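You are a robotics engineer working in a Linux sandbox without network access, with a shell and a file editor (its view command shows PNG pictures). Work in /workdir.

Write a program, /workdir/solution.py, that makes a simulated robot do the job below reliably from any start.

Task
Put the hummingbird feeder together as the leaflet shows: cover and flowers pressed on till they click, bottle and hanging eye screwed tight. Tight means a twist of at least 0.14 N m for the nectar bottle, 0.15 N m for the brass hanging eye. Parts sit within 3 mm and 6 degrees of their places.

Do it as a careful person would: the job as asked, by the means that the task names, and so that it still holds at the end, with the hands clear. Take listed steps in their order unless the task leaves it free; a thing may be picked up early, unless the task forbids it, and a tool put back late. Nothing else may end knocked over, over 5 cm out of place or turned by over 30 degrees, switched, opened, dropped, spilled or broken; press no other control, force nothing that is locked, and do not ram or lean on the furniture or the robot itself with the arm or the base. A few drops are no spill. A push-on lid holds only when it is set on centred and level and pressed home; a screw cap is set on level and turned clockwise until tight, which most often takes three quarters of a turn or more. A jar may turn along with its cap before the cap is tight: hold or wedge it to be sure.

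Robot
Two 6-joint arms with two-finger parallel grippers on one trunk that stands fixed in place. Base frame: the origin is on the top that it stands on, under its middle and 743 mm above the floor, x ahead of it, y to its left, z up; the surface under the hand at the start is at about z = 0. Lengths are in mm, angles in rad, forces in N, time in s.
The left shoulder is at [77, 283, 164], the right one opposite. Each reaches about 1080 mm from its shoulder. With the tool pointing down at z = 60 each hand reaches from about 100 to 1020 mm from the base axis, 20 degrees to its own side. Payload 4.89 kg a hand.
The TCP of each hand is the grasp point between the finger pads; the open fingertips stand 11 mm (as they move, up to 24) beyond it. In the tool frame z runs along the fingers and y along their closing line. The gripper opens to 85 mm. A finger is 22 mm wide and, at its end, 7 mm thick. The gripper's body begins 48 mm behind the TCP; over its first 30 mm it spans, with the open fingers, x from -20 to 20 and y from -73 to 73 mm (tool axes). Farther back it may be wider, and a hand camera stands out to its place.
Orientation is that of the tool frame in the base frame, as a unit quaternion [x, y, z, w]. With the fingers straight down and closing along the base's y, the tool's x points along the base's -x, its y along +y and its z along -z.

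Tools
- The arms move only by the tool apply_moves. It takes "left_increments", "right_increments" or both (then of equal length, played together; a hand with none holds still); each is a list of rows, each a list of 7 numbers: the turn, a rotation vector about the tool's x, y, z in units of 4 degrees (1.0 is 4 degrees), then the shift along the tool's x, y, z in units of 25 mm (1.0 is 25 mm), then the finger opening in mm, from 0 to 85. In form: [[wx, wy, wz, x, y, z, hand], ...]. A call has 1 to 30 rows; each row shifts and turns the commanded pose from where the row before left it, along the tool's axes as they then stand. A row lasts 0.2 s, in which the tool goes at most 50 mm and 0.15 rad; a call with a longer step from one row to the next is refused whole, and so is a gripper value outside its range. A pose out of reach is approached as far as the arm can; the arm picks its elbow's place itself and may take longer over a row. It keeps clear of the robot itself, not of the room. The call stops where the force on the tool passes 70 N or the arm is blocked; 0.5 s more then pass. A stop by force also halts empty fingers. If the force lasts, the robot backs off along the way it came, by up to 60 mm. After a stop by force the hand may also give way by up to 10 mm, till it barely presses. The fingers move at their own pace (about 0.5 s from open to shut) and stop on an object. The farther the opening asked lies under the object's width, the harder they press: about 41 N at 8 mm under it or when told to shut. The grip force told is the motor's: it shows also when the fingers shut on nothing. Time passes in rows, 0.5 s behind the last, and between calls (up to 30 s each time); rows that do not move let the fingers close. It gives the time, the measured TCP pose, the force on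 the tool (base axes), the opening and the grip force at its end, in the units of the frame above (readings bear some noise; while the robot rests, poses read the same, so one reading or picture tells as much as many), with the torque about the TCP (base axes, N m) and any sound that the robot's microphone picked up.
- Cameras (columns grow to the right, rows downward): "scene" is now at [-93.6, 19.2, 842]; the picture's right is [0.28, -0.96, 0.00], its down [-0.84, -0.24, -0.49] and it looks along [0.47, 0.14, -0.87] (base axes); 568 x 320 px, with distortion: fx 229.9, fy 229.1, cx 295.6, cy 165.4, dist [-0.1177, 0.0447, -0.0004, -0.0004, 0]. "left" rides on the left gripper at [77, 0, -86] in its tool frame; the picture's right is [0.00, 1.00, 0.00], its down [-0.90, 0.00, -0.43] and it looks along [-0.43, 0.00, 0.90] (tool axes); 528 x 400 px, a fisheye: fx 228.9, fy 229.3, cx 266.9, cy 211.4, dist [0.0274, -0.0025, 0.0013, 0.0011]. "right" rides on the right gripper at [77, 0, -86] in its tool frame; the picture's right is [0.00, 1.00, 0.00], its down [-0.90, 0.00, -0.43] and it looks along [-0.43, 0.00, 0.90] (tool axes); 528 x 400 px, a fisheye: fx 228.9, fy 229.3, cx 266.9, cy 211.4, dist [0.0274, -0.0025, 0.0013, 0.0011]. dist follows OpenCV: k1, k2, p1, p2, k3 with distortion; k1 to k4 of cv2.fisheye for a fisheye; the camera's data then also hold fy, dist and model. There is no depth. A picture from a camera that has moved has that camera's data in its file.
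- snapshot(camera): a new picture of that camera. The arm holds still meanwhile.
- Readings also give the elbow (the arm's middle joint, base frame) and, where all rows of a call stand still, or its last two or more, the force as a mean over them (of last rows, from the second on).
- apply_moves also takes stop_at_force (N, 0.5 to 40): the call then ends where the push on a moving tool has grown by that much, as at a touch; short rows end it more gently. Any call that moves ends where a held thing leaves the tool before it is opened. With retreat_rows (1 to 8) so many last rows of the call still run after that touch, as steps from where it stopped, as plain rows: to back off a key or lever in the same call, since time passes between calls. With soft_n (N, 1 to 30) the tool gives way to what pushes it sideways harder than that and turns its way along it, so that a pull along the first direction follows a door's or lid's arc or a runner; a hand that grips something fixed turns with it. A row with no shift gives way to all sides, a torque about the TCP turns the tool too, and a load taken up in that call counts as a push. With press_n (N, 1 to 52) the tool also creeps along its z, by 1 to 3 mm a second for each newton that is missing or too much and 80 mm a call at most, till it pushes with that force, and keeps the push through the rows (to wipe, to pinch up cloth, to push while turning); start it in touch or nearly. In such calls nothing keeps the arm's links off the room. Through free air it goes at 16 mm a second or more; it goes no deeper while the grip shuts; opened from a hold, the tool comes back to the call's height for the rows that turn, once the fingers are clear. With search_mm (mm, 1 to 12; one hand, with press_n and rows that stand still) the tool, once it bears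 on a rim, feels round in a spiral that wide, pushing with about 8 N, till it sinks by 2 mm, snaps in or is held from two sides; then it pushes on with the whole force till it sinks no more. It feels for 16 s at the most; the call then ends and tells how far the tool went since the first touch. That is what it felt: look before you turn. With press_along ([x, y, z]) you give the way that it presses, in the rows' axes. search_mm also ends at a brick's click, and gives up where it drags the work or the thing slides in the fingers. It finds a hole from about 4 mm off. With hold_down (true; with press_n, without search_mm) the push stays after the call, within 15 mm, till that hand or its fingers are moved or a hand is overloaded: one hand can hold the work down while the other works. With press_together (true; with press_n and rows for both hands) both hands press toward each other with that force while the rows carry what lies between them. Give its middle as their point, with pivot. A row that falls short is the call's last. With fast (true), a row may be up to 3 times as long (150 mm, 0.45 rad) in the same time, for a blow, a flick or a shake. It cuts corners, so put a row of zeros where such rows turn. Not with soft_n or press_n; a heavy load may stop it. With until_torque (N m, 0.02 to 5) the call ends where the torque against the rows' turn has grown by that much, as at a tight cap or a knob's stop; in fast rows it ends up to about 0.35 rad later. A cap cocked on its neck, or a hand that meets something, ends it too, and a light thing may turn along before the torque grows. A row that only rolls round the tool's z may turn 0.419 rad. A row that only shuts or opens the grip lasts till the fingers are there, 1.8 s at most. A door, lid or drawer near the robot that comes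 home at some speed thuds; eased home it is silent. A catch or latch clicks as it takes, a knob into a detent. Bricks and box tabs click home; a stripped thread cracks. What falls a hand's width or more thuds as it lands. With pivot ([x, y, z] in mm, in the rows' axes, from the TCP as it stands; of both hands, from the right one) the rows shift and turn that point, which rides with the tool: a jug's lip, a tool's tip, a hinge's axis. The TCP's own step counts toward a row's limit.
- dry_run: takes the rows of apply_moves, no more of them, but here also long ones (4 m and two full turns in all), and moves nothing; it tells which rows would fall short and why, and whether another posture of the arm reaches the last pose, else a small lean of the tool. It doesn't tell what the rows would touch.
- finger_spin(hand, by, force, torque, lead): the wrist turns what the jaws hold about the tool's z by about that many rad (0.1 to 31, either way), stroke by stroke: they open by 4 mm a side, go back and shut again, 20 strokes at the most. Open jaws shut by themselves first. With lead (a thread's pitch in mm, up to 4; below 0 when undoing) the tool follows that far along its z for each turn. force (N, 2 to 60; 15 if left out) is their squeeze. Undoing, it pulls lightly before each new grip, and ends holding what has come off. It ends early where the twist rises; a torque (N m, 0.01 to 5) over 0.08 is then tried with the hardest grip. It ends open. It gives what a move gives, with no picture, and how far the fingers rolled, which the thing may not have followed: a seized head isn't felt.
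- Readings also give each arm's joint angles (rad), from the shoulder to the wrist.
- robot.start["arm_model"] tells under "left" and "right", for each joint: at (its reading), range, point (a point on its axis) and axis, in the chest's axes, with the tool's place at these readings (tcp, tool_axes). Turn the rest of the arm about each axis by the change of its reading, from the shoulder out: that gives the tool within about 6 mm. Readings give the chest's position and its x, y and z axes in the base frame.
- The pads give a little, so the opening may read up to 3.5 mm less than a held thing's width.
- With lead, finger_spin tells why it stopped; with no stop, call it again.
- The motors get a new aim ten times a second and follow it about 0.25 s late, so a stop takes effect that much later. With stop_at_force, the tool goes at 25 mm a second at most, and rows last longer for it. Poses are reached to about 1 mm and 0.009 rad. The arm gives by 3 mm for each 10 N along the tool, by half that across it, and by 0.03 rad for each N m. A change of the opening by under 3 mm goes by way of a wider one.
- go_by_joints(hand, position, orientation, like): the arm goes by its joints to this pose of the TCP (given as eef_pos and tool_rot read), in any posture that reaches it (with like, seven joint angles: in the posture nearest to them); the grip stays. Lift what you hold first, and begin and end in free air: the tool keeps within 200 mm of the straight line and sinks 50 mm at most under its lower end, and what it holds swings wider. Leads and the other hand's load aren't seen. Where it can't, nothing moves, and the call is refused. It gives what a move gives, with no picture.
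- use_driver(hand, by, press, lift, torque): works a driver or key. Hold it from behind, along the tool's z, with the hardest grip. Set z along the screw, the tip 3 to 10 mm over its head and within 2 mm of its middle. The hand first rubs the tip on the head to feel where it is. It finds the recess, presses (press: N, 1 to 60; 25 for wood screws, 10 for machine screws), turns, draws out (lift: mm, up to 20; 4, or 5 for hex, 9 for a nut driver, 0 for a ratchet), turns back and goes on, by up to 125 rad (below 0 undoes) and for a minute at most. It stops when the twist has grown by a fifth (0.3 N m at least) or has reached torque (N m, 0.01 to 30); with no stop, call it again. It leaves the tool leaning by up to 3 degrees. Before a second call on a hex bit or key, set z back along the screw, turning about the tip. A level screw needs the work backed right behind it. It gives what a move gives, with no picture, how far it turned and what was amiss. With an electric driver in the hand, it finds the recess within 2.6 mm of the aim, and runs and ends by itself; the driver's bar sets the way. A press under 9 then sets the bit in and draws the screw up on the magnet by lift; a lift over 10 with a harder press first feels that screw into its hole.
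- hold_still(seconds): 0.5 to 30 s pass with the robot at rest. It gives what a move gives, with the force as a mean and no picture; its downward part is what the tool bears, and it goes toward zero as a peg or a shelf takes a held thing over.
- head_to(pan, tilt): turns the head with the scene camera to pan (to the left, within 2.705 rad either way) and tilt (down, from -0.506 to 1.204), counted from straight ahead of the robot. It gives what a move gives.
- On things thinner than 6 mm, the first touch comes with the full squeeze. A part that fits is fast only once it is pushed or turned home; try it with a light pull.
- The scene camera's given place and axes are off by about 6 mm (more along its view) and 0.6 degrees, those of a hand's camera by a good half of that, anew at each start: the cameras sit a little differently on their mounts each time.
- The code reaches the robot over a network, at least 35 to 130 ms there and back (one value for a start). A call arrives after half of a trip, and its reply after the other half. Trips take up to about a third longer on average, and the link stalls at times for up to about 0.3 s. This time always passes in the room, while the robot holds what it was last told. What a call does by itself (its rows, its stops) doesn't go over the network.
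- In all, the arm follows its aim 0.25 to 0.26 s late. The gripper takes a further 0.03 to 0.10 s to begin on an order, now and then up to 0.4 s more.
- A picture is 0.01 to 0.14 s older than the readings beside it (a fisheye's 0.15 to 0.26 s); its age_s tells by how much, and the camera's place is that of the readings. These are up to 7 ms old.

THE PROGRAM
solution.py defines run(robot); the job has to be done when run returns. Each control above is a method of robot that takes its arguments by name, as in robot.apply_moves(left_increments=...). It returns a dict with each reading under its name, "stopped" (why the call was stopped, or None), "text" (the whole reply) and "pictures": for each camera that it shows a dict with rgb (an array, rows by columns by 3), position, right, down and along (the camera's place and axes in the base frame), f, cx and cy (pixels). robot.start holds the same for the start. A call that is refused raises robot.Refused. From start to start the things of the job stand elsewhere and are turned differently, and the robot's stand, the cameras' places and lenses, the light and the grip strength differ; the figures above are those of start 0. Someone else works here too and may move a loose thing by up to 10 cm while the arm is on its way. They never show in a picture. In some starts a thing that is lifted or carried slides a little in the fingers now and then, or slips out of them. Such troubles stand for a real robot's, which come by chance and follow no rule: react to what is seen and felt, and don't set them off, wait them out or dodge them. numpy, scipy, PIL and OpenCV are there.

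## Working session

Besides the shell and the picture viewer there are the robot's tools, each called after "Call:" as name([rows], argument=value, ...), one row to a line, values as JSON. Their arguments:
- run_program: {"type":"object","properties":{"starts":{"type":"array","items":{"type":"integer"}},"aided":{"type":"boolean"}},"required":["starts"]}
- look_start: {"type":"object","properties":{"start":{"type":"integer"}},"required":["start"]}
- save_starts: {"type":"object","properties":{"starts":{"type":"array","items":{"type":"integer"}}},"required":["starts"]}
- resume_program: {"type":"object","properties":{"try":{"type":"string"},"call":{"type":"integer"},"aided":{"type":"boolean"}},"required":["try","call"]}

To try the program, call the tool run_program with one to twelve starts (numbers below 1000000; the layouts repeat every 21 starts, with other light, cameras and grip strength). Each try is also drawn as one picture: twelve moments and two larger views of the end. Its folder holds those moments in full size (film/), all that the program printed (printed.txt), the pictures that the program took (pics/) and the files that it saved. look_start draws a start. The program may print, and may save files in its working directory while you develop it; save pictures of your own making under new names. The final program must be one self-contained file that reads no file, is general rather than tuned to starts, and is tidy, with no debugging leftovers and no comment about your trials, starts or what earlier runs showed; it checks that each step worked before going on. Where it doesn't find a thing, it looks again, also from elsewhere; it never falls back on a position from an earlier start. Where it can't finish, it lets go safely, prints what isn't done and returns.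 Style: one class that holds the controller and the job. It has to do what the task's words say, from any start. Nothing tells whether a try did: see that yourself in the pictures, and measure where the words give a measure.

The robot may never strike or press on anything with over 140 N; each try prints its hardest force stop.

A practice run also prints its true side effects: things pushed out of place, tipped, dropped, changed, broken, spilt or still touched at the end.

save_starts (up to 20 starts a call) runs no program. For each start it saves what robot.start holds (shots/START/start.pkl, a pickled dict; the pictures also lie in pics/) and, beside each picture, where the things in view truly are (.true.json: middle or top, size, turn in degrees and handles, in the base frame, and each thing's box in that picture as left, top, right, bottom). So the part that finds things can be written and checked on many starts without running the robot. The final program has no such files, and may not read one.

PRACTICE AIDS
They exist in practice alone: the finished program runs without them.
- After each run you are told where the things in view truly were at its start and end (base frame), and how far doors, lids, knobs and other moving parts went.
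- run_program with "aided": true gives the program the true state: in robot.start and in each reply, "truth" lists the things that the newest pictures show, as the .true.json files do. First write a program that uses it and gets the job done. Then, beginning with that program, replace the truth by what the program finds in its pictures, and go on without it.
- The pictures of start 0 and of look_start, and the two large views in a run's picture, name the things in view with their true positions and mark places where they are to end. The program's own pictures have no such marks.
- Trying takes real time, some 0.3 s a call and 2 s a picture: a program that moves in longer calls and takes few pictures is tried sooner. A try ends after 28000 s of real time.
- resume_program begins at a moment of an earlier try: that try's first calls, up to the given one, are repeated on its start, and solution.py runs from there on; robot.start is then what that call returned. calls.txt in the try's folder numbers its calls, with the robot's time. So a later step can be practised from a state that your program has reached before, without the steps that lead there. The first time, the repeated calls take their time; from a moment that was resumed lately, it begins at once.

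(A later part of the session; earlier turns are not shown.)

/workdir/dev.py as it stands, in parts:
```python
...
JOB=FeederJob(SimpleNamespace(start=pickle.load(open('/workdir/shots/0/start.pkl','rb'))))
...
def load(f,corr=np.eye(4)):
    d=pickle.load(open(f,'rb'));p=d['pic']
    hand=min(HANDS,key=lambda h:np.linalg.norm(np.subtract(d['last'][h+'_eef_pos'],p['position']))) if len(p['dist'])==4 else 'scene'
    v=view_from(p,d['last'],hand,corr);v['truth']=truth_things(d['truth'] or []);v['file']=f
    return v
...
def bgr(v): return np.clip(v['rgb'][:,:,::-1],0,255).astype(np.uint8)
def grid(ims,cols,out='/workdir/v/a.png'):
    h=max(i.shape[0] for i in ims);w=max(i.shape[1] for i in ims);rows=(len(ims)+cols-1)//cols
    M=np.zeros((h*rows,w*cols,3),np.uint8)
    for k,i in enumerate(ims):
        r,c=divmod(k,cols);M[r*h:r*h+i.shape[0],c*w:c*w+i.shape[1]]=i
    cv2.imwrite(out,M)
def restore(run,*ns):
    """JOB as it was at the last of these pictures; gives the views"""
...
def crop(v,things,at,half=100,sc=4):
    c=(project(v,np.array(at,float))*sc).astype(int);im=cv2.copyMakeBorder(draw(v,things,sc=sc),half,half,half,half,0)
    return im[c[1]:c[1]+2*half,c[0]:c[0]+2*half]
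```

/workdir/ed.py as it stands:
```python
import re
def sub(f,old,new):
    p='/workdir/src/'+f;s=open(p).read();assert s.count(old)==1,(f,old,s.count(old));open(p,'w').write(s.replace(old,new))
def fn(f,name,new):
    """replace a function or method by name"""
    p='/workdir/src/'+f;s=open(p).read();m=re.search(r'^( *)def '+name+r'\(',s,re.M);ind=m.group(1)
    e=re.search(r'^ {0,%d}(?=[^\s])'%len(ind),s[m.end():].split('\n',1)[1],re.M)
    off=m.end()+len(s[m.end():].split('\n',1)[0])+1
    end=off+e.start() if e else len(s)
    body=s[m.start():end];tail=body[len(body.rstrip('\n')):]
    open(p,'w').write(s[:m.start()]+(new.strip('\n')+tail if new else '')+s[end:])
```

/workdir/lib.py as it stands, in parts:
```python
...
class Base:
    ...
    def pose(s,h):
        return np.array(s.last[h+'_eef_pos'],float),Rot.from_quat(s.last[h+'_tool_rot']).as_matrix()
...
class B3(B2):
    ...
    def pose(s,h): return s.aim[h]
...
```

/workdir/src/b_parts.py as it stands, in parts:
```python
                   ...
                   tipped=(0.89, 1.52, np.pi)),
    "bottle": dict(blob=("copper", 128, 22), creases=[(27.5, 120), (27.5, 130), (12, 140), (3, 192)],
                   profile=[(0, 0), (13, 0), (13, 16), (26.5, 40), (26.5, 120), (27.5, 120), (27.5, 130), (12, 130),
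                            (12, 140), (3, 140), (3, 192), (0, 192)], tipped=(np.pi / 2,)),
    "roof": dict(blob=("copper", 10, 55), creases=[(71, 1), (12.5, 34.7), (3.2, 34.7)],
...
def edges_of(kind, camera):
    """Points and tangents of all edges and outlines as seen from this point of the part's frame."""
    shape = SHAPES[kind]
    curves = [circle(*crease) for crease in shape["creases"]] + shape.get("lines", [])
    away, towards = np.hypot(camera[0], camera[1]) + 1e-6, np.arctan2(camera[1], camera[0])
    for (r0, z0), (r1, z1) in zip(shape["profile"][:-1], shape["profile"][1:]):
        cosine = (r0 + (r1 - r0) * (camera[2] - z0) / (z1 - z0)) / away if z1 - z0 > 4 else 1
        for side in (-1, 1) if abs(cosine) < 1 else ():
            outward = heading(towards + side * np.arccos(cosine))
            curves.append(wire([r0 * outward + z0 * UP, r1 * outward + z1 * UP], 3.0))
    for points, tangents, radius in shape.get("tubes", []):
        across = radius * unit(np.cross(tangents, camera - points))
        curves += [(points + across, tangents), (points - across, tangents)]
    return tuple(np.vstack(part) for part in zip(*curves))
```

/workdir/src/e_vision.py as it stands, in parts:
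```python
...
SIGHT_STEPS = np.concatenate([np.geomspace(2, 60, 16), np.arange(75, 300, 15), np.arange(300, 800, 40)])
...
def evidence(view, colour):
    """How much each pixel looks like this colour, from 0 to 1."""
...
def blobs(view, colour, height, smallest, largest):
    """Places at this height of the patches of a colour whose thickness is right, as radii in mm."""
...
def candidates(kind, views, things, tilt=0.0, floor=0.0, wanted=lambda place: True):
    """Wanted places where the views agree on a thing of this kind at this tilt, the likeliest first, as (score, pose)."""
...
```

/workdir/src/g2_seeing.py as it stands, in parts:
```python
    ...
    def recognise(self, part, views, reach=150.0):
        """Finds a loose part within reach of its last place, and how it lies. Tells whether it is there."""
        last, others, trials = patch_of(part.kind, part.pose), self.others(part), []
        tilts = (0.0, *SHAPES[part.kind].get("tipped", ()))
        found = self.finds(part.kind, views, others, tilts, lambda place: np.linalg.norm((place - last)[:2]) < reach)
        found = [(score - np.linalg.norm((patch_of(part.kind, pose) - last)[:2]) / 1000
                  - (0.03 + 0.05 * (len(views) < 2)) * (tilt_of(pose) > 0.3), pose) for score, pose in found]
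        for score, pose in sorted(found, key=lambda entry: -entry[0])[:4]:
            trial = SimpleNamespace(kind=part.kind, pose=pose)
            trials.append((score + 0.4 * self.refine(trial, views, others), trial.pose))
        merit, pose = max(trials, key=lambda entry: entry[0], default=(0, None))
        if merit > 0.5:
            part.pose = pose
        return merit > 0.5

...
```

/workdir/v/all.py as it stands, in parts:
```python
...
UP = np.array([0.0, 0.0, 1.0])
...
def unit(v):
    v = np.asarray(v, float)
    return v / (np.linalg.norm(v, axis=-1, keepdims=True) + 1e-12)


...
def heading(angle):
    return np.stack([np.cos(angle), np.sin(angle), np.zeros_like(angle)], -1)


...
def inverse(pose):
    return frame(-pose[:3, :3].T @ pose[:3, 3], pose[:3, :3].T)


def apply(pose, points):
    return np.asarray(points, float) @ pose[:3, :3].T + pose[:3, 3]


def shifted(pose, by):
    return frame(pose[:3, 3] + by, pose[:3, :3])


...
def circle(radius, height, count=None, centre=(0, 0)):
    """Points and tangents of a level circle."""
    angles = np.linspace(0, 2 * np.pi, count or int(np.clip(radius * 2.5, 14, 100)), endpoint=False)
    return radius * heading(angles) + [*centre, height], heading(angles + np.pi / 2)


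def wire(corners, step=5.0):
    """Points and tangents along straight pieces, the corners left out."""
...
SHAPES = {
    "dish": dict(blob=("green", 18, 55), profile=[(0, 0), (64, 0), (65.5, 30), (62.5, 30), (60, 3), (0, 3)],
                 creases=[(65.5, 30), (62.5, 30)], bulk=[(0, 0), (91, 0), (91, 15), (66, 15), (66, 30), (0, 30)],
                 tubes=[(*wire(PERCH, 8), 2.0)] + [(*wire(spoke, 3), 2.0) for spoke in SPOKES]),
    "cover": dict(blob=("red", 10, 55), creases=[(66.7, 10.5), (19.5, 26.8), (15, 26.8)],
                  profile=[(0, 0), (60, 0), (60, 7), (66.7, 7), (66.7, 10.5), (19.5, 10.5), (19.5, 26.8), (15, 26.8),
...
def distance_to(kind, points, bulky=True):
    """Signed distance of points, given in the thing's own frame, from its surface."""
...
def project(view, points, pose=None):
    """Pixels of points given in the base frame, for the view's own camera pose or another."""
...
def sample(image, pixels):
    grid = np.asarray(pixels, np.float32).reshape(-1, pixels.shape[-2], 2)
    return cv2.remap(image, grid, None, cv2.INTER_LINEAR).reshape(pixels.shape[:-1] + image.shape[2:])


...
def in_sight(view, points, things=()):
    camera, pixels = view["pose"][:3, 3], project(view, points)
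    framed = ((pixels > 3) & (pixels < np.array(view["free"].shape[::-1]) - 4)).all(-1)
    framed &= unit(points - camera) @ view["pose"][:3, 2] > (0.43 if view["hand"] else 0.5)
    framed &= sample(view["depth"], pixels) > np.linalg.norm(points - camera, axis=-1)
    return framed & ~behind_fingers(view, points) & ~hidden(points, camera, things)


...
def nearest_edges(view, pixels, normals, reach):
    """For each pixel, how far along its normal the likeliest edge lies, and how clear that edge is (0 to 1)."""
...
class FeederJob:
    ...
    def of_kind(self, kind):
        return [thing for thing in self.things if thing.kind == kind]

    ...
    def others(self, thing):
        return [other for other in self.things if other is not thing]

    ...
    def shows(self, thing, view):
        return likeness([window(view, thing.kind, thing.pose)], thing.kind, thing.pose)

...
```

```bash
cd /workdir && cat > t15.py <<'E'
src=open('t14.py').read().split("if __name__")[0];exec(src)
def shape_fit(kind,data,creases,segs,reaches=(3,2,1.5,1.5)):
    """creases [(r,z)], segs [(r0,z0,r1,z1)] -> corrected"""
    creases=[list(c) for c in creases];segs=[list(s) for s in segs];offs=np.zeros((len(data),3))
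    n=2*len(creases)+2*len(segs)
    for reach in reaches:
        A=[];b=[];w=[];ids=[]
        for vi,(v,p0,dist) in enumerate(data):
            p=shifted(p0,offs[vi]);cam=apply(inverse(p),v['pose'][:3,3]);me=[SimpleNamespace(kind=kind,pose=p)]+v['others']
            cur=[]
            for i,(r,z) in enumerate(creases):
                P,T=circle(r,z);u=unit(P*[1,1,0]);cur.append((i,P,T,u,np.tile(UP,(len(P),1))))
            away,tw=np.hypot(*cam[:2]),np.arctan2(cam[1],cam[0])
            for j,(r0,z0,r1,z1) in enumerate(segs):
                c=(r0+(r1-r0)*(cam[2]-z0)/(z1-z0))/away
                if abs(c)<1:
                    for s in(-1,1):
                        o=heading(tw+s*np.arccos(c));P,T=wire([r0*o+z0*UP,r1*o+z1*UP],2.);f=((P[:,2]-z0)/(z1-z0))[:,None]
                        cur.append((len(creases)+j,P,T,(1-f)*o,f*o))
            for i,P,T,d1,d2 in cur:
                ok=in_sight(v,apply(p,P),me)
                if ok.sum()<2:continue
                P,T,d1,d2=P[ok],T[ok],d1[ok],d2[ok];Q=apply(p,P);px=project(v,Q);nn=unit(project(v,Q+.1*T)-px)[:,::-1]*[1,-1]
                R=np.zeros((len(P),n+3*len(data)));rate=lambda d:((project(v,Q+1e-3*d)-px)*nn).sum(1)*1e3
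                R[:,2*i]=rate(d1);R[:,2*i+1]=rate(d2)
                for a in range(3):R[:,n+3*vi+a]=rate(np.eye(3)[a])
                m,ww=nearest_edges(v,px,nn,reach);A.append(R);b.append(m);w.append(ww);ids+= [i]*len(P)
        A=np.vstack(A);b=np.concatenate(b);w=np.concatenate(w);ids=np.array(ids)
        pr=np.r_[np.full(n,1/2.**2),np.tile([1/.25**2,1/.25**2,1/.15**2],len(data))];cur=np.r_[np.zeros(n),offs.ravel()];x=np.zeros(len(pr))
        for sc in np.array([.7,.4,.3,.3])*reach:
            W=A.T*w/(1+((b-A@x)/sc)**2)**2;x=np.linalg.solve(W@A+np.diag(pr),W@b-pr*cur)
        for i,c in enumerate(creases):c[0]+=x[2*i];c[1]+=x[2*i+1]
        for j,s in enumerate(segs):s[0]+=x[2*len(creases)+2*j];s[2]+=x[2*len(creases)+2*j+1]
        offs+=x[n:].reshape(-1,3)
    good=(w>.1)&(abs(b-A@x)<.8)
    for i,c in enumerate(creases+segs):print(kind,np.round(c,2),'n',(ids==i).sum(),'agree %.2f'%good[ids==i].mean(),'w %.2f'%w[ids==i].mean())
    print('offs rms',offs.std(0),'mean',offs.mean(0))
def pick(kind,spec):
    out=[]
    for run,ns in spec.items():
        for n in ns:
            v,=restore(run,n);T=[t for t in v['truth'] if t['kind']==kind and t['tilt']==0]
            if not T:continue
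            t=min(T,key=lambda t:np.linalg.norm(t['centre']-v['pose'][:3,3]));p=t['pose'].copy()
            if p[2,3]>100:p[2,3]={'roof':156}.get(kind,p[2,3])
            v['others']=[SimpleNamespace(kind=o['kind'],pose=o['pose']) for o in v['truth'] if o['kind']!=kind and o['tilt']<3]
            out.append((v,p,0))
    return out
if __name__=='__main__':
    D=pick('bottle',{'023_start0':[17,21,22,25,28,29,39,40,42,43,44,45,47,56,57],'023_start7':[15,17,19,20,21,23,26,27,28,29,32,35,39,41,43,45,46,114,115,117]})
    shape_fit('bottle',D,[(26,121.5),(26.3,130),(12,141),(12,132.5),(2.5,191.5),(26,39.5),(13.3,.5)],[(13,1,13,15),(14,18,25,37),(26.3,45,26.3,120),(26.3,122,26.3,130),(12,133,12,141),(2.8,142,2.8,191)])
E
python t15.py
```

```text
bottle [ 25.74 121.23] n 138 agree 0.83 w 0.76
bottle [ 26.2  129.95] n 591 agree 0.53 w 0.62
bottle [ 12.87 141.09] n 245 agree 0.26 w 0.32
bottle [ 11.43 133.39] n 141 agree 0.32 w 0.31
bottle [  2.88 190.67] n 112 agree 0.52 w 0.74
bottle [26.41 40.8 ] n 568 agree 0.36 w 0.53
bottle [14.04  1.2 ] n 265 agree 0.69 w 0.81
bottle [10.59  1.   12.11 15.  ] n 32 agree 0.62 w 0.94
bottle [15.48 18.   23.26 37.  ] n 157 agree 0.33 w 0.53
bottle [ 27.95  45.    28.17 120.  ] n 1042 agree 0.05 w 0.15
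bottle [ 26.3 122.   26.3 130. ] n 0 agree nan w nan
bottle [ 12.11 133.    11.95 141.  ] n 70 agree 0.29 w 0.19
bottle [  2.58 142.     2.85 191.  ] n 384 agree 0.65 w 0.78
offs rms [0.06 0.06 0.02] mean [-0.02  0.01  0.  ]/workdir/t15.py:36: RuntimeWarning: Mean of empty slice.
  for i,c in enumerate(creases+segs):print(kind,np.round(c,2),'n',(ids==i).sum(),'agree %.2f'%good[ids==i].mean(),'w %.2f'%w[ids==i].mean())
numpy/_core/_methods.py:144: RuntimeWarning: invalid value encountered in scalar divide
  ret = ret.dtype.type(ret / rcount)
numpy/_core/_methods.py:144: RuntimeWarning: invalid value encountered in divide
  ret = ret.dtype.type(ret / rcount)
```

```bash
cd /workdir && python - <<'E'
exec(open('ed.py').read())
sub('b_parts.py','''creases=[(27.5, 120), (27.5, 130), (12, 140), (3, 192)],
                   profile=[(0, 0), (13, 0), (13, 16), (26.5, 40), (26.5, 120), (27.5, 120), (27.5, 130), (12, 130),
                            (12, 140), (3, 140), (3, 192), (0, 192)], tipped''','''creases=[(26, 121.3), (26, 130), (26, 40), (13.3, 0.5), (2.6, 191.5)],
                   profile=[(0, 0), (13, 0), (13, 16), (26, 40), (26, 121.3), (26, 130), (12, 133), (12, 140.5), (2.8, 140.5),
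                            (2.8, 192), (0, 192)], tipped''')
E
sed -i 's/me=\[SimpleNamespace(kind=kind,pose=p)\]+v\[.others.\]/me=v["others"]/; s/ok=in_sight(v,apply(p,P),me)/ok=in_sight(v,apply(p,P),me)\&~hidden(apply(p,P),v["pose"][:3,3],[SimpleNamespace(kind=kind,pose=p)],-1.5)/' t15.py; python t15.py 2>&1 | grep -v -i warn | head -14
```

```text
bottle [ 25.74 121.16] n 388 agree 0.60 w 0.70
bottle [ 26.2  129.94] n 602 agree 0.52 w 0.61
bottle [ 12.73 141.19] n 252 agree 0.28 w 0.31
bottle [ 11.5  133.43] n 175 agree 0.28 w 0.27
bottle [  2.78 190.84] n 112 agree 0.51 w 0.74
bottle [25.98 40.67] n 637 agree 0.42 w 0.53
bottle [13.97  1.13] n 287 agree 0.64 w 0.77
bottle [10.62  1.   12.81 15.  ] n 141 agree 0.26 w 0.68
bottle [15.2  18.   23.21 37.  ] n 296 agree 0.43 w 0.62
bottle [ 27.95  45.    28.26 120.  ] n 1042 agree 0.06 w 0.13
bottle [ 26.17 122.    26.03 130.  ] n 71 agree 0.80 w 1.00
bottle [ 12.12 133.    12.13 141.  ] n 70 agree 0.23 w 0.18
bottle [  2.7  142.     2.93 191.  ] n 384 agree 0.66 w 0.78
offs rms [0.06 0.06 0.02] mean [-0.01  0.01  0.  ]
```

```bash
cd /workdir && cat > t16.py <<'E'
exec(open('t15.py').read().split("if __name__=='__main__':\n    D=pick")[0])
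D=pick('bottle',{'023_start0':[39,42,56],'023_start7':[114,117]})
for v,p,_ in D:
    cam=apply(inverse(p),v['pose'][:3,3]);away,tw=np.hypot(*cam[:2]),np.arctan2(cam[1],cam[0])
    for s in(-1,1):
        o=heading(tw+s*np.arccos(26/away));rs=np.arange(21,31,1.)
        P=apply(p,rs[:,None,None]*o+np.arange(60,110,5.)[None,:,None]*UP)
        t=sample(v['tones'],project(v,P)).mean(1)
        print(np.round(np.linalg.norm(np.diff(t,axis=0),axis=1)*100).astype(int), np.round(t[:,0]*100).astype(int))
E
python t16.py
```

```text
[4 4 3 3 5 6 4 1 1] [36 37 39 41 42 45 50 53 53 53]
[4 3 4 5 5 4 2 0 0] [36 38 39 40 42 44 46 47 47 47]
[3 2 2 3 3 3 2 1 1] [35 36 38 39 39 41 42 43 43 43]
[4 3 2 1 2 2 2 1 1] [33 35 37 38 38 39 40 40 40 41]
[0 0 0 0 0 0 0 0 0] [0 0 0 0 0 0 0 0 0 0]
[0 0 0 0 0 0 1 3 2] [0 0 0 0 0 0 0 1 4 6]
[4 4 4 4 5 6 4 2 1] [36 38 40 42 44 47 51 54 56 56]
[4 4 4 5 5 3 2 1 0] [39 41 43 44 47 49 51 51 51 51]
[3 3 2 2 3 3 2 1 1] [33 35 36 38 39 42 44 45 46 46]
[3 3 2 2 2 2 1 1 0] [33 35 37 39 40 41 42 43 43 43]
```

```bash
cd /workdir && python - <<'E'
exec(open('ed.py').read())
sub('b_parts.py','''creases=[(26, 121.3), (26, 130), (26, 40), (13.3, 0.5), (2.6, 191.5)],''','''creases=[(25.8, 121.2), (26.2, 130), (26, 40.6), (13.8, 1), (2.7, 191)],
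                   blurred=(0, 16, 40),''')
sub('b_parts.py','''/ away if z1 - z0 > 4 else 1
        for side in (-1, 1) if abs(cosine) < 1 else ():''','''/ away if z1 - z0 > 4 else 1
        for side in (-1, 1) if abs(cosine) < 1 and z0 not in shape.get("blurred", ()) else ():''')
E
cat > t16.py <<'E'
exec(open('t15.py').read().split("if __name__=='__main__':\n    D=pick")[0])
ims=[]
for run,n,k,z in (('023_start0',43,'roof',20),('023_start0',44,'roof',20),('023_start0',58,'roof',20),('023_start0',59,'roof',20),('023_start0',62,'roof',20),('023_start0',64,'roof',20)):
    v,=restore(run,n)
    T=[t for t in v['truth'] if t['kind']==k][0]
    print(n,T['centre'],T['tilt'])
    p=T['pose']
    ims.append(crop(v,[(k,p)],p[:3,3]+z*UP,half=330,sc=2 if n in(58,62) else 3))
grid(ims,3)
E
python t16.py
```

```text
43 [276. 480.  18.] 0
44 [276. 480.  18.] 0
58 [351. 200. 301.] 0
59 [298.  97. 174.] 0
62 [298.  97. 174.] 0
64 [298.  97. 174.] 0
```

View /workdir/v/a.png

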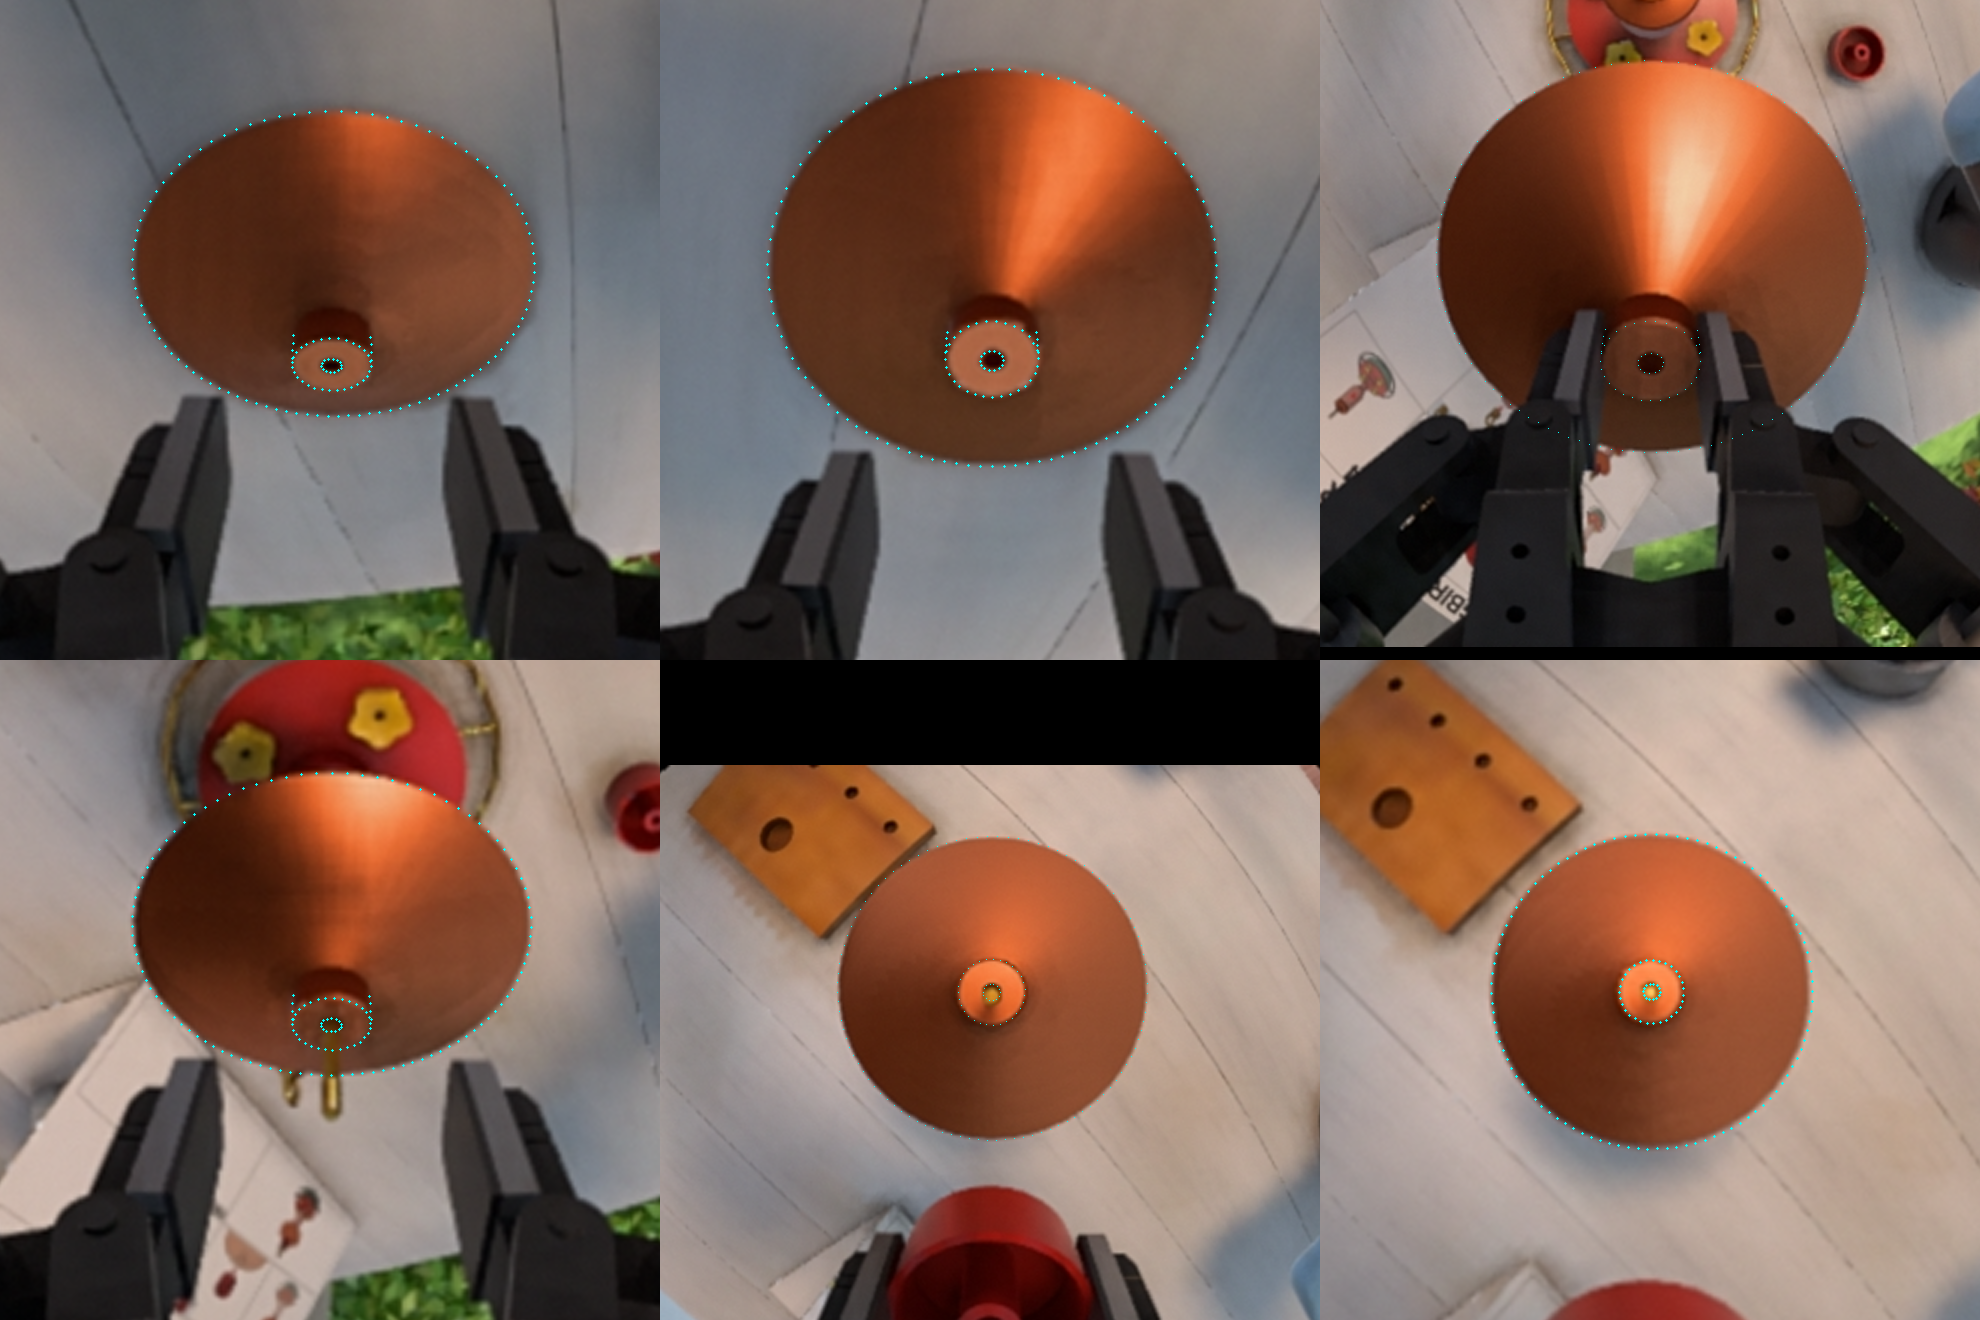

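```bash
cd /workdir && python - <<'E'
exec(open('ed.py').read())
fn('e_vision.py','hidden','''
def hidden(points, camera, things, slack=-0.7):
    """Which points lie behind one of these things, as seen from the camera."""
    span = camera - points
    reach = np.minimum(SIGHT_STEPS / np.linalg.norm(span, axis=-1, keepdims=True), 0.9)
    ray = points[..., None, :] + reach[..., None] * span[..., None, :]
    blocked = np.zeros(points.shape[:-1], bool)
    for thing in things:
        local = apply(inverse(thing.pose), ray)
        blocked |= (distance_to(thing.kind, local, False) < slack).any(-1)
        if thing.kind == "roof":
            low, high = local[..., 0, :], apply(inverse(thing.pose), camera)
            crossing = low + (high - low) * (low[..., 2:] / (low[..., 2:] - high[2] + 1e-9))
            blocked |= (low[..., 2] < -1) & (high[2] > 0) & (np.linalg.norm(crossing, axis=-1) < 73)
    return blocked
''')
E
cat > t16.py <<'E'
exec(open('dev.py').read())
V=restore('023_start0',43,44)
p=JOB.of_kind('roof')[0]
for vs in ([V[0]],[V[1]],V):
    print([(round(s,2),q[:2,3]) for s,q in candidates('roof',vs,JOB.others(p),wanted=lambda pl:np.linalg.norm(pl[:2]-p.pose[:2,3])<60)])
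print([blobs(v,'copper',10,14,93) for v in V],[JOB.shows(p,v) for v in V])
grid([np.hstack([bgr(v),np.repeat((evidence(v,'copper')*255).astype(np.uint8)[...,None],3,2)]) for v in V],1)
E
python t16.py
```

```text
[(np.float64(0.91), array([276.42, 482.78]))]
[(np.float64(0.9), array([274.7 , 480.61]))]
[(np.float64(0.9), array([276.42, 480.72]))]
[array([[255.8 , 455.97,  10.  ],
       [281.68, 450.41,  10.  ]]), array([[272.64, 447.61,  10.  ],
       [294.92, 454.64,  10.  ]])] [np.float64(0.9039808334271581), np.float64(0.8944271784339098)]
```

```bash
cd /workdir && python - <<'E'
exec(open('ed.py').read())
sub('g2_seeing.py','''        tilts = (0.0, *SHAPES[part.kind].get("tipped", ()))
''','''        tilts, reach = (0.0, *SHAPES[part.kind].get("tipped", ())), reach + SHAPES[part.kind]["blob"][2]
''')
E
cat > t16.py <<'E'
exec(open('t15.py').read().split("if __name__=='__main__':\n    D=pick")[0])
import warnings;warnings.simplefilter('ignore')
D=pick('roof',{'023_start0':[43,44,45,46,47,53,54,56,57,59,60,62,63,69,76]})
shape_fit('roof',D,[(71,1),(12.5,34.7),(3.2,34.7),(12.7,21)],[(12.7,22,12.7,34)])
D=pick('cup',{'023_start0':[19,20,23,24,60,61,67,68,74,75,81,82,88,89,95,96],'023_start7':[125,126,128,129,131,132,133,134,135,154,156,171]})
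shape_fit('cup',D,[(22,0),(24,27.5),(22,27.5),(7.2,28),(3.1,28)],[(22,1,24,27)])
E
python t16.py; grep -n "" runs/023_start7/printed.txt | sed -n '95,175p' | cut -c1-170
```

```text
roof [70.63  0.7 ] n 1385 agree 0.99 w 1.00
roof [12.13 34.3 ] n 418 agree 0.91 w 0.94
roof [ 3.12 34.49] n 190 agree 0.86 w 0.96
roof [12.88 21.21] n 332 agree 0.87 w 0.73
roof [ 8.94 22.   12.1  34.  ] n 60 agree 0.80 w 0.92
offs rms [0.15 0.12 0.02] mean [-0.03 -0.07  0.  ]
cup [22.22  1.31] n 1341 agree 0.47 w 0.47
cup [24.28 25.68] n 1551 agree 0.60 w 0.75
cup [21.31 27.21] n 1368 agree 0.39 w 0.60
cup [ 7.63 28.14] n 468 agree 0.56 w 0.64
cup [ 4.31 28.03] n 364 agree 0.51 w 0.65
cup [19.03  1.   25.18 27.  ] n 676 agree 0.38 w 0.67
offs rms [0.12 0.1  0.04] mean [-0.05  0.02  0.  ]
95:961s c319 p89 SURVEY ['bottle'] dis(311,137) cov(311,137) flo(357,137) flo(311,91) flo(311,183) flo(265,137) lea(569,381 y-77) blo(307,-64) roo(285,656) cup(107,295) e
96:Trying again: no nectar bottle was found
97:1053s c338 p97 HEARD ['thud']
98:1053s c338 p97 STOP stopped in row 8 (right hand): the held thing left the tool; the commanded pose is now the measured one
99:Trying again: the right arm was held up on its way
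100:1120s c361 p107 SURVEY [] dis(311,137) cov(311,137) flo(357,137) flo(311,91) flo(311,183) flo(265,137) lea(569,381 y-77) blo(307,-63) roo(285,658) cup(107,296) bot(40
101:1156s c364 p108  rec bottle 1 False (400.4 53.6 27.5) tilt90 moved0.0 err(3.2 5.5 1.5) t90
102:1160s c366 p109  rec bottle 1 False (400.4 53.6 27.5) tilt90 moved0.0 err(3.2 5.5 1.5) t90
103:1165s c368 p110  rec bottle 1 True (403.2 47.1 27.5) tilt90 moved7.0 err(2.0 1.0 1.5) t90
104:1170s c370 p111  rec bottle 2 True (400.4 48.1 27.5) tilt90 moved3.0 err(3.0 0.1 1.5) t90
105:1175s c373 p112  rec bottle 3 True (398.9 49.3 27.5) tilt90 moved1.9 err(-0.9 2.5 1.5) t90
106:1184s c378 p112 GRIP bottle right w51.6 lean34 roll0.2 (-0.1 0.0 8.7)
107:1186s c380 p113  held bottle shift (-0.9 0.2 2.9) deg (0.1 -1.5 -0.1) err(0.7 2.1 -1.9) t90
108:1201s c387 p113   low f2.5 (501.0 26.9 5.3) stop (0.6 -0.5 0.6)
109:1205s c389 p113 PUT bottle (501.0 26.9 5.3) tilt1
110:1207s c391 p114  rec bottle 1 True (504.1 30.3 -0.0) tilt0 moved4.6 err(2.1 2.3 -0.0) t0
111:1211s c394 p115  rec bottle 2 True (503.8 30.2 -0.0) tilt0 moved0.3 err(1.8 2.2 -0.0) t0
112:1221s c399 p115 GRIP bottle right w23.3 lean0 roll-0.1 (-0.2 0.0 20.6)
113:1231s c403 p116  held bottle shift (-0.4 0.0 4.2) deg (0.4 1.2 -0.0) err(-3.3 -0.3 -4.6) t0
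114:1231s c403 p116  feeder True (310.1 137.4) moved0.8 err(-0.9 0.4 -0.6) t0 dyaw0
115:1233s c404 p116 FEEL bottle (310.1 137.4 34.0)
116:1240s c407 p116   low f2.5 (311.1 137.1 41.1)  (-1.0 -1.8 -1.0)
117:1247s c408 p116   tw 5.18 roll-1.06 T-0.01 (311.9 138.4 34.6) (1.0 -1.3 1.0) 
118:1251s c409 p116   tw 1.64 roll-2.70 T0.00 (311.7 140.1 33.8) (-1.9 1.9 2.2) 
119:1259s c413 p116 HEARD ['pop']
120:1266s c414 p116   tw 5.41 roll-0.83 T0.03 (310.7 138.2 32.2) (1.7 1.0 2.9) 
121:1270s c415 p116   tw 1.87 roll-2.70 T0.00 (309.2 138.0 30.5) (-0.1 -1.5 3.1) 
122:1285s c423 p116   tw 5.41 roll0.55 T-0.01 (312.8 139.1 30.9) (-0.1 1.3 0.2) stop
123:1287s c424 p116   tw 0.15 roll0.40 T0.16 (312.9 139.4 30.1) (2.0 1.5 5.7) 
124:1289s c425 p116   tw 0.11 roll0.29 T0.10 (313.9 138.5 30.1) (1.2 2.3 5.6) 
125:1290s c426 p116   tw 0.15 roll0.14 T0.18 (313.6 137.9 29.9) (1.1 0.3 6.2) 
126:1292s c427 p116   tw 0.07 roll0.07 T0.13 (314.0 138.3 29.7) (2.7 -0.8 7.1) 
127:1294s c428 p116   tw 0.15 roll-0.08 T0.22 (313.8 137.0 29.3) (-0.7 -0.4 7.1) 
128:1295s c429 p116   tw 0.00 roll-0.08 T0.15 (313.8 137.4 29.3) (1.0 -0.3 9.2) 
129:1296s c430 p116   tw 0.00 roll-0.08 T0.20 (313.8 137.4 29.3) (1.5 -0.9 9.0) 
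130:1298s c431 p116   tw 0.00 roll-0.08 T0.15 (313.8 137.4 29.3) (2.3 -0.2 9.9) 
131:1299s c432 p116   tw 0.07 roll-0.16 T0.28 (312.9 136.3 29.2) (-2.1 -0.8 7.4) 
132:1300s c433 p116   tw 0.00 roll-0.16 T0.19 (312.9 136.3 29.2) (-0.7 -0.8 10.5) 
133:1302s c434 p116   tw 0.00 roll-0.16 T0.15 (312.9 136.3 29.2) (-1.3 -0.2 10.0) 
134:1303s c435 p116   tw 0.00 roll-0.16 T0.16 (312.9 136.3 29.2) (-0.4 -0.7 10.4) 
135:1304s c436 p116   tw 0.05 roll-0.20 T0.18 (312.3 136.6 29.1) (-0.6 -1.4 9.9) 
136:1306s c437 p116   tw 0.07 roll-0.29 T0.16 (312.4 136.1 29.0) (-3.1 -0.8 10.1) 
137:1307s c438 p116   tw 0.11 roll-0.39 T0.34 (312.2 137.2 28.9) (-0.1 -0.6 11.3) 
138:1309s c439 p116   tw 0.00 roll-0.39 T0.27 (312.2 137.3 28.9) (0.1 -0.8 9.6) 
139:1310s c440 p116   tw 0.00 roll-0.39 T0.21 (312.3 136.9 28.9) (0.1 -1.6 10.4) 
140:1311s c441 p116   tw 0.00 roll-0.39 T0.22 (312.3 136.9 28.9) (-1.1 -0.4 9.8) 
141:1313s c442 p116   low f8.0 (312.4 137.2 28.9) stop (0.9 -0.6 2.1)
142:1319s c446 p117  feeder True (310.7 137.5) moved0.5 err(-0.3 -0.5 -0.6) t0 dyaw0 rod(310.7 137.5)
143:1319s c446 p117 INSPECT bottle -0.9917700676797381 err(-0.3 -0.5 -0.0) t0 real3281
144:1329s c449 p118  feeder True (308.6 137.7) moved2.0 err(-2.4 -0.3 -0.6) t0 dyaw0 rod(308.8 136.8)
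145:1334s c451 p119  feeder True (310.2 138.5) moved1.8 err(-0.8 0.5 -0.6) t0 dyaw-0 rod(312.2 138.5)
146:1338s c453 p120  feeder True (310.6 137.5) moved1.0 err(-0.4 -0.5 -0.6) t0 dyaw-0 rod(312.4 135.2)
147:1342s c455 p121  feeder True (309.5 137.1) moved1.2 err(-1.5 -0.9 -0.6) t0 dyaw0 rod(309.3 134.5)
148:1342s c455 p121 CAL left (-0.7 -1.4 -1.0) (-1.7 -0.0 -1.0) err(-1.4 0.8 0.0) t0 dyaw-21
149:1354s c458 p122  rec roof 1 True (286.4 654.6 -0.0) tilt0 moved4.2 err(-0.6 1.6 -0.7) t0
150:1358s c461 p123  rec roof 2 True (286.5 654.4 -0.0) tilt0 moved0.2 err(-0.5 1.4 -0.7) t0
151:1366s c466 p123 GRIP roof left w25.7 lean0 roll0.1 (-0.1 0.0 18.9)
152:1379s c470 p124  held roof shift (0.8 -0.3 1.7) deg (0.1 0.1 -0.0) err(-0.5 -0.4 -1.5) t0
153:1379s c470 p124  feeder True (309.6 137.0) moved0.8 err(-1.4 -1.0 -0.6) t0 dyaw-0 rod(309.4 137.3)
154:1383s c471 p124 FEEL roof (309.4 137.3 156.0)
155:1390s c474 p124   low f2.5 (310.0 137.0 198.5)  (0.2 0.0 -0.7)
156:1394s c475 p124   low f3.0 (310.5 136.8 162.5)  (0.7 -0.3 -0.4)
157:1398s c476 p124   low f4.0 (310.3 136.8 154.5) stop (0.3 -0.3 0.6)
158:1404s c480 p125  feeder True (309.9 137.4) moved0.5 err(-1.1 -0.6 -0.6) t0 dyaw-0 rod(309.5 137.7)
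159:1404s c480 p125 INSPECT roof -0.7087407843192182 err(-0.3 0.6 -0.6) t0 real3408
160:1420s c484 p126  rec cup 1 True (109.0 295.0 0.0) tilt0 moved2.4 err(0.0 1.0 0.0) t0
161:1427s c488 p127  rec cup 2 True (108.9 295.1 -0.0) tilt0 moved0.2 err(-0.1 1.1 -0.0) t0
162:1438s c494 p127 GRIP cup right w47.6 lean23 roll0.3 (0.1 0.0 14.1)
163:1440s c496 p128  held cup shift (0.4 0.2 1.3) deg (0.1 -1.2 -0.0) err(-0.1 1.2 -1.6) t0
164:1452s c503 p128   low f2.5 (154.3 292.1 -0.9) stop (0.2 0.1 0.8)
165:1455s c505 p128 PUT cup (154.3 292.1 -0.9) tilt0
166:1458s c507 p129  rec cup 1 True (154.3 292.2 -0.0) tilt0 moved0.1 err(-0.7 0.2 -0.0) t0
167:1461s c509 p130  rec cup 2 True (154.7 291.9 -0.0) tilt0 moved0.5 err(-0.3 -0.1 -0.0) t0
168:1471s c513 p130 GRIP cup right w47.7 lean23 roll-0.2 (-0.7 0.0 14.5)
169:1473s c515 p131  held cup shift (0.5 0.2 1.0) deg (-0.1 -0.3 0.0) err(-0.2 0.3 -1.2) t0
170:1482s c519 p131   low f2.5 (154.9 292.5 -0.9) stop (-0.5 -0.4 0.1)
171:1486s c521 p131 PUT cup (154.9 292.5 -0.9) tilt0
172:1488s c523 p132  rec cup 1 True (154.4 292.7 -0.0) tilt0 moved0.6 err(-0.6 0.7 -0.0) t0
173:1492s c525 p133  rec cup 2 True (154.6 292.8 -0.0) tilt0 moved0.2 err(-0.4 0.8 -0.0) t0
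174:1501s c528 p133 GRIP cup right w47.4 lean23 roll-0.2 (0.6 0.0 15.0)
175:1503s c530 p134  held cup shift (0.2 0.3 0.7) deg (-0.0 -0.2 0.0) err(0.1 -0.3 -0.9) t0
```

```bash
cd /workdir && cat > t16.py <<'E'
exec(open('t15.py').read().split("if __name__=='__main__':\n    D=pick")[0])
ims=[]
for run,n,k,z in (('023_start0',60,'cup',20),('023_start0',61,'cup',20),('023_start0',69,'cup',20),('023_start7',132,'cup',20),('023_start7',133,'cup',20),('023_start7',134,'cup',20)):
    v,=restore(run,n)
    T=[t for t in v['truth'] if t['kind']==k][0]
    print(n,T['centre'],T['tilt'])
    p=T['pose']
    ims.append(crop(v,[(k,p)],p[:3,3]+z*UP,half=270,sc=4 if n in(69,134) else 7))
grid(ims,3)
E
python t16.py; grep -n "" runs/023_start7/printed.txt | sed -n '84,96p' | cut -c1-170; grep -n "" runs/023_start7/calls.txt | sed -n '208,222p' | cut -c1-260
```

```text
60 [151. 200.  14.] 0
61 [151. 200.  14.] 0
69 [355. 133. 268.] 0
132 [155. 292.  14.] 0
133 [155. 292.  14.] 0
134 [155. 294.  38.] 0
84:410s c203 p43 GRIP flower right w27.7 lean0 roll-0.5 (-0.1 0.0 19.3)
85:411s c204 p43 HEARD ['snap']
86:411s c204 p43   low f4.0 (265.4 136.8 26.3) stop (0.1 0.7 0.1)
87:416s c208 p44  feeder True (310.8 137.0) moved0.6 err(-0.2 0.0 -0.6) t0 dyaw0
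88:416s c208 p44 INSPECT flower 0.46959560903854936 err(-0.2 -0.1 -0.8) t0 real633
89:422s c210 p45  rec bottle 1 True (193.2 -28.4 0.0) tilt0 moved8.4 err(7.2 8.6 0.0) t0
90:426s c213 p46  rec bottle 2 True (188.1 -34.9 -0.0) tilt0 moved8.2 err(2.1 2.1 -0.0) t0
91:436s c219 p46 GRIP bottle right w23.3 lean0 roll-0.1 (0.4 0.0 20.6)
92:Trying again: the nectar bottle slipped out of the fingers
93:670s c264 p65 SURVEY ['bottle'] dis(311,137) cov(311,137) flo(357,137) flo(311,91) flo(311,183) flo(265,137) lea(569,381 y-77) blo(304,-66) roo(286,654) cup(106,295) e
94:Trying again: the nectar bottle had to be searched for
95:961s c319 p89 SURVEY ['bottle'] dis(311,137) cov(311,137) flo(357,137) flo(311,91) flo(311,183) flo(265,137) lea(569,381 y-77) blo(307,-64) roo(285,656) cup(107,295) e
96:Trying again: no nectar bottle was found
208:208 416.5 s snapshot
209:209 422.3 s apply_moves
210:210 422.4 s snapshot
211:211 424.0 s apply_moves
212:212 426.1 s apply_moves
213:213 426.2 s snapshot
214:214 427.8 s apply_moves
215:215 430.9 s apply_moves
216:216 432.9 s apply_moves
217:217 434.0 s apply_moves
218:218 435.0 s apply_moves
219:219 436.1 s apply_moves
220:220 437.9 s apply_moves
221:221 469.6 s apply_moves
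222:222 475.5 s head_to
```

View /workdir/v/a.png

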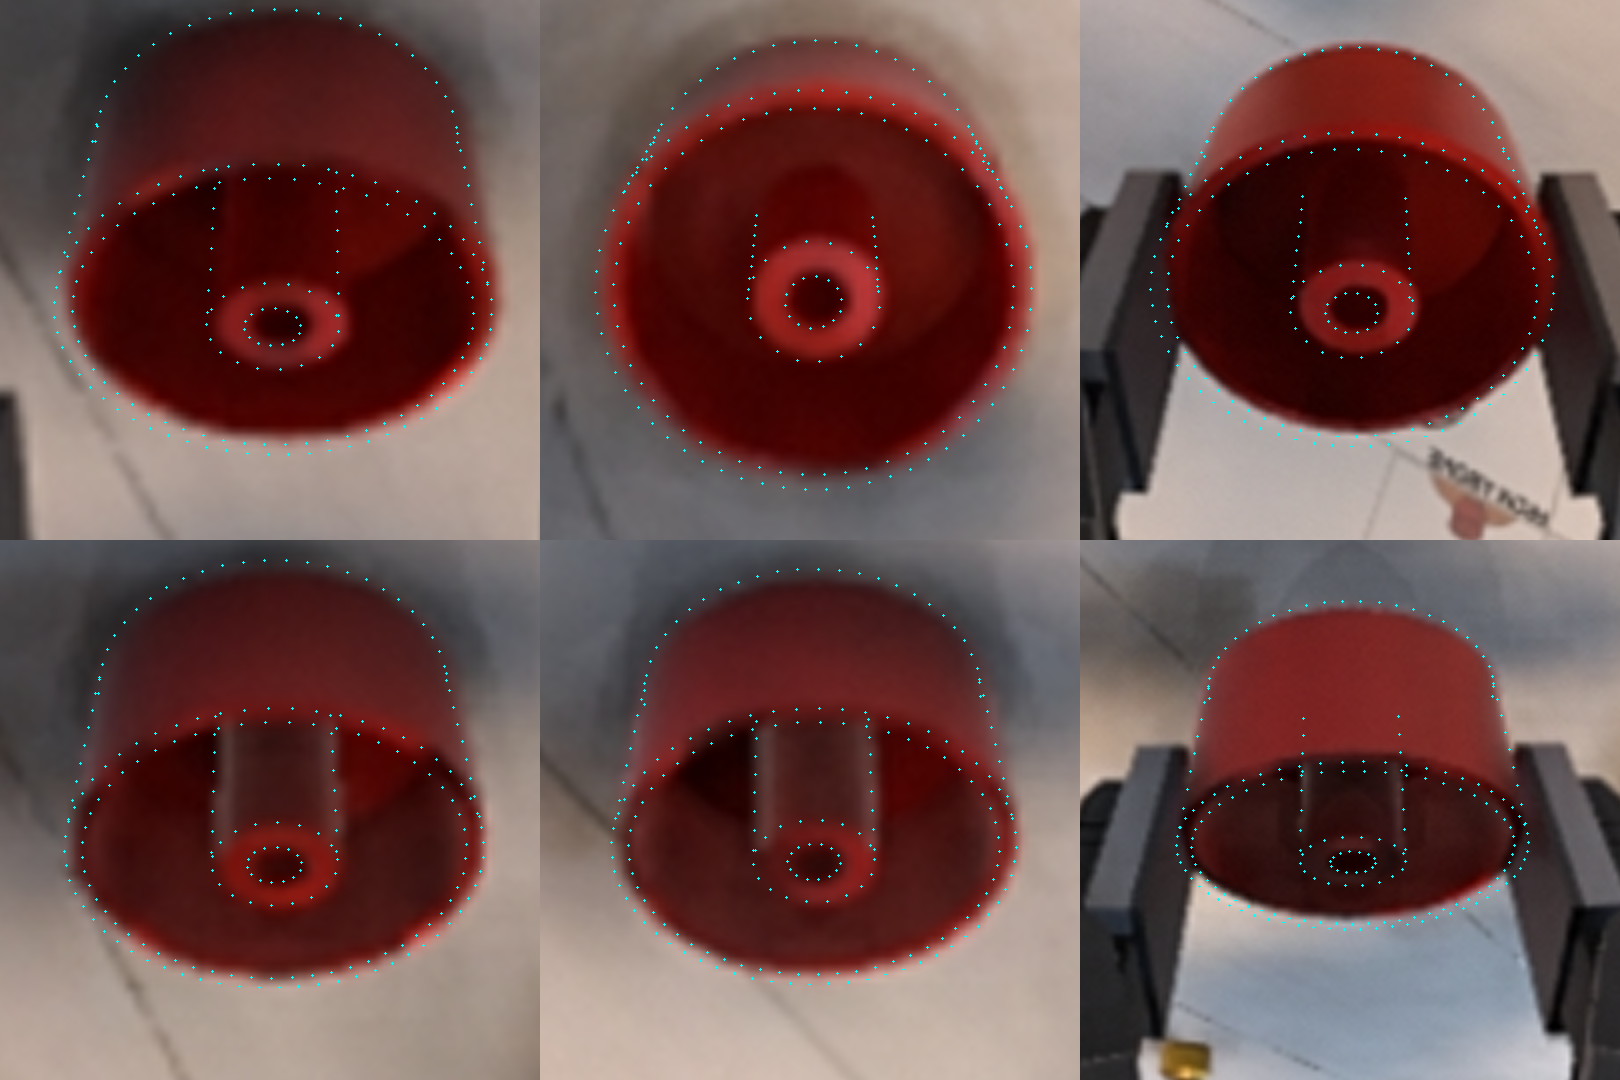

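```bash
cd /workdir && cat > t16.py <<'E'
exec(open('dev.py').read())
ims=[]
for n in (46,49,50,51,96,97):
    d=pickle.load(open(f'runs/023_start7/{n:03d}.pkl','rb'));v,=restore('023_start7',n)
    print(n,d['hand'],d['last']['right_opening'],d['last']['right_grip_force'],d['last']['right_eef_pos'],d['last']['right_wrist_force'],[(t['centre'],t['tilt']) for t in d['truth'] if 'bottle' in t['name']])
    ims.append(bgr(v))
grid(ims,3)
E
python t16.py
```

```text
46 right 39.6 0.1 [193.8, -29.9, 229.1] [-1.2, -0.8, 0.9] [([186.0, -37.0, 96.0], 0)]
49 scene 5.5 23.1 [187.5, -35.4, 180.8] [-0.1, 0.3, 1.0] [([186.0, -38.0, 98.0], 1)]
50 left 5.0 23.6 [504.2, -206.1, 540.0] [-0.5, 0.8, -1.4] [([503.0, -206.0, 454.0], 0)]
51 left 5.0 23.6 [504.3, -206.0, 540.0] [0.1, 0.0, -1.2] [([503.0, -206.0, 454.0], 0)]
96 right 5.0 24.2 [420.5, 59.9, 367.5] [-0.6, -0.1, -2.2] [([414.0, 58.0, 256.0], 1)]
97 right 5.0 23.0 [258.3, 138.4, 362.6] [-0.7, -0.8, -2.2] [([255.0, 133.0, 249.0], 1)]
```

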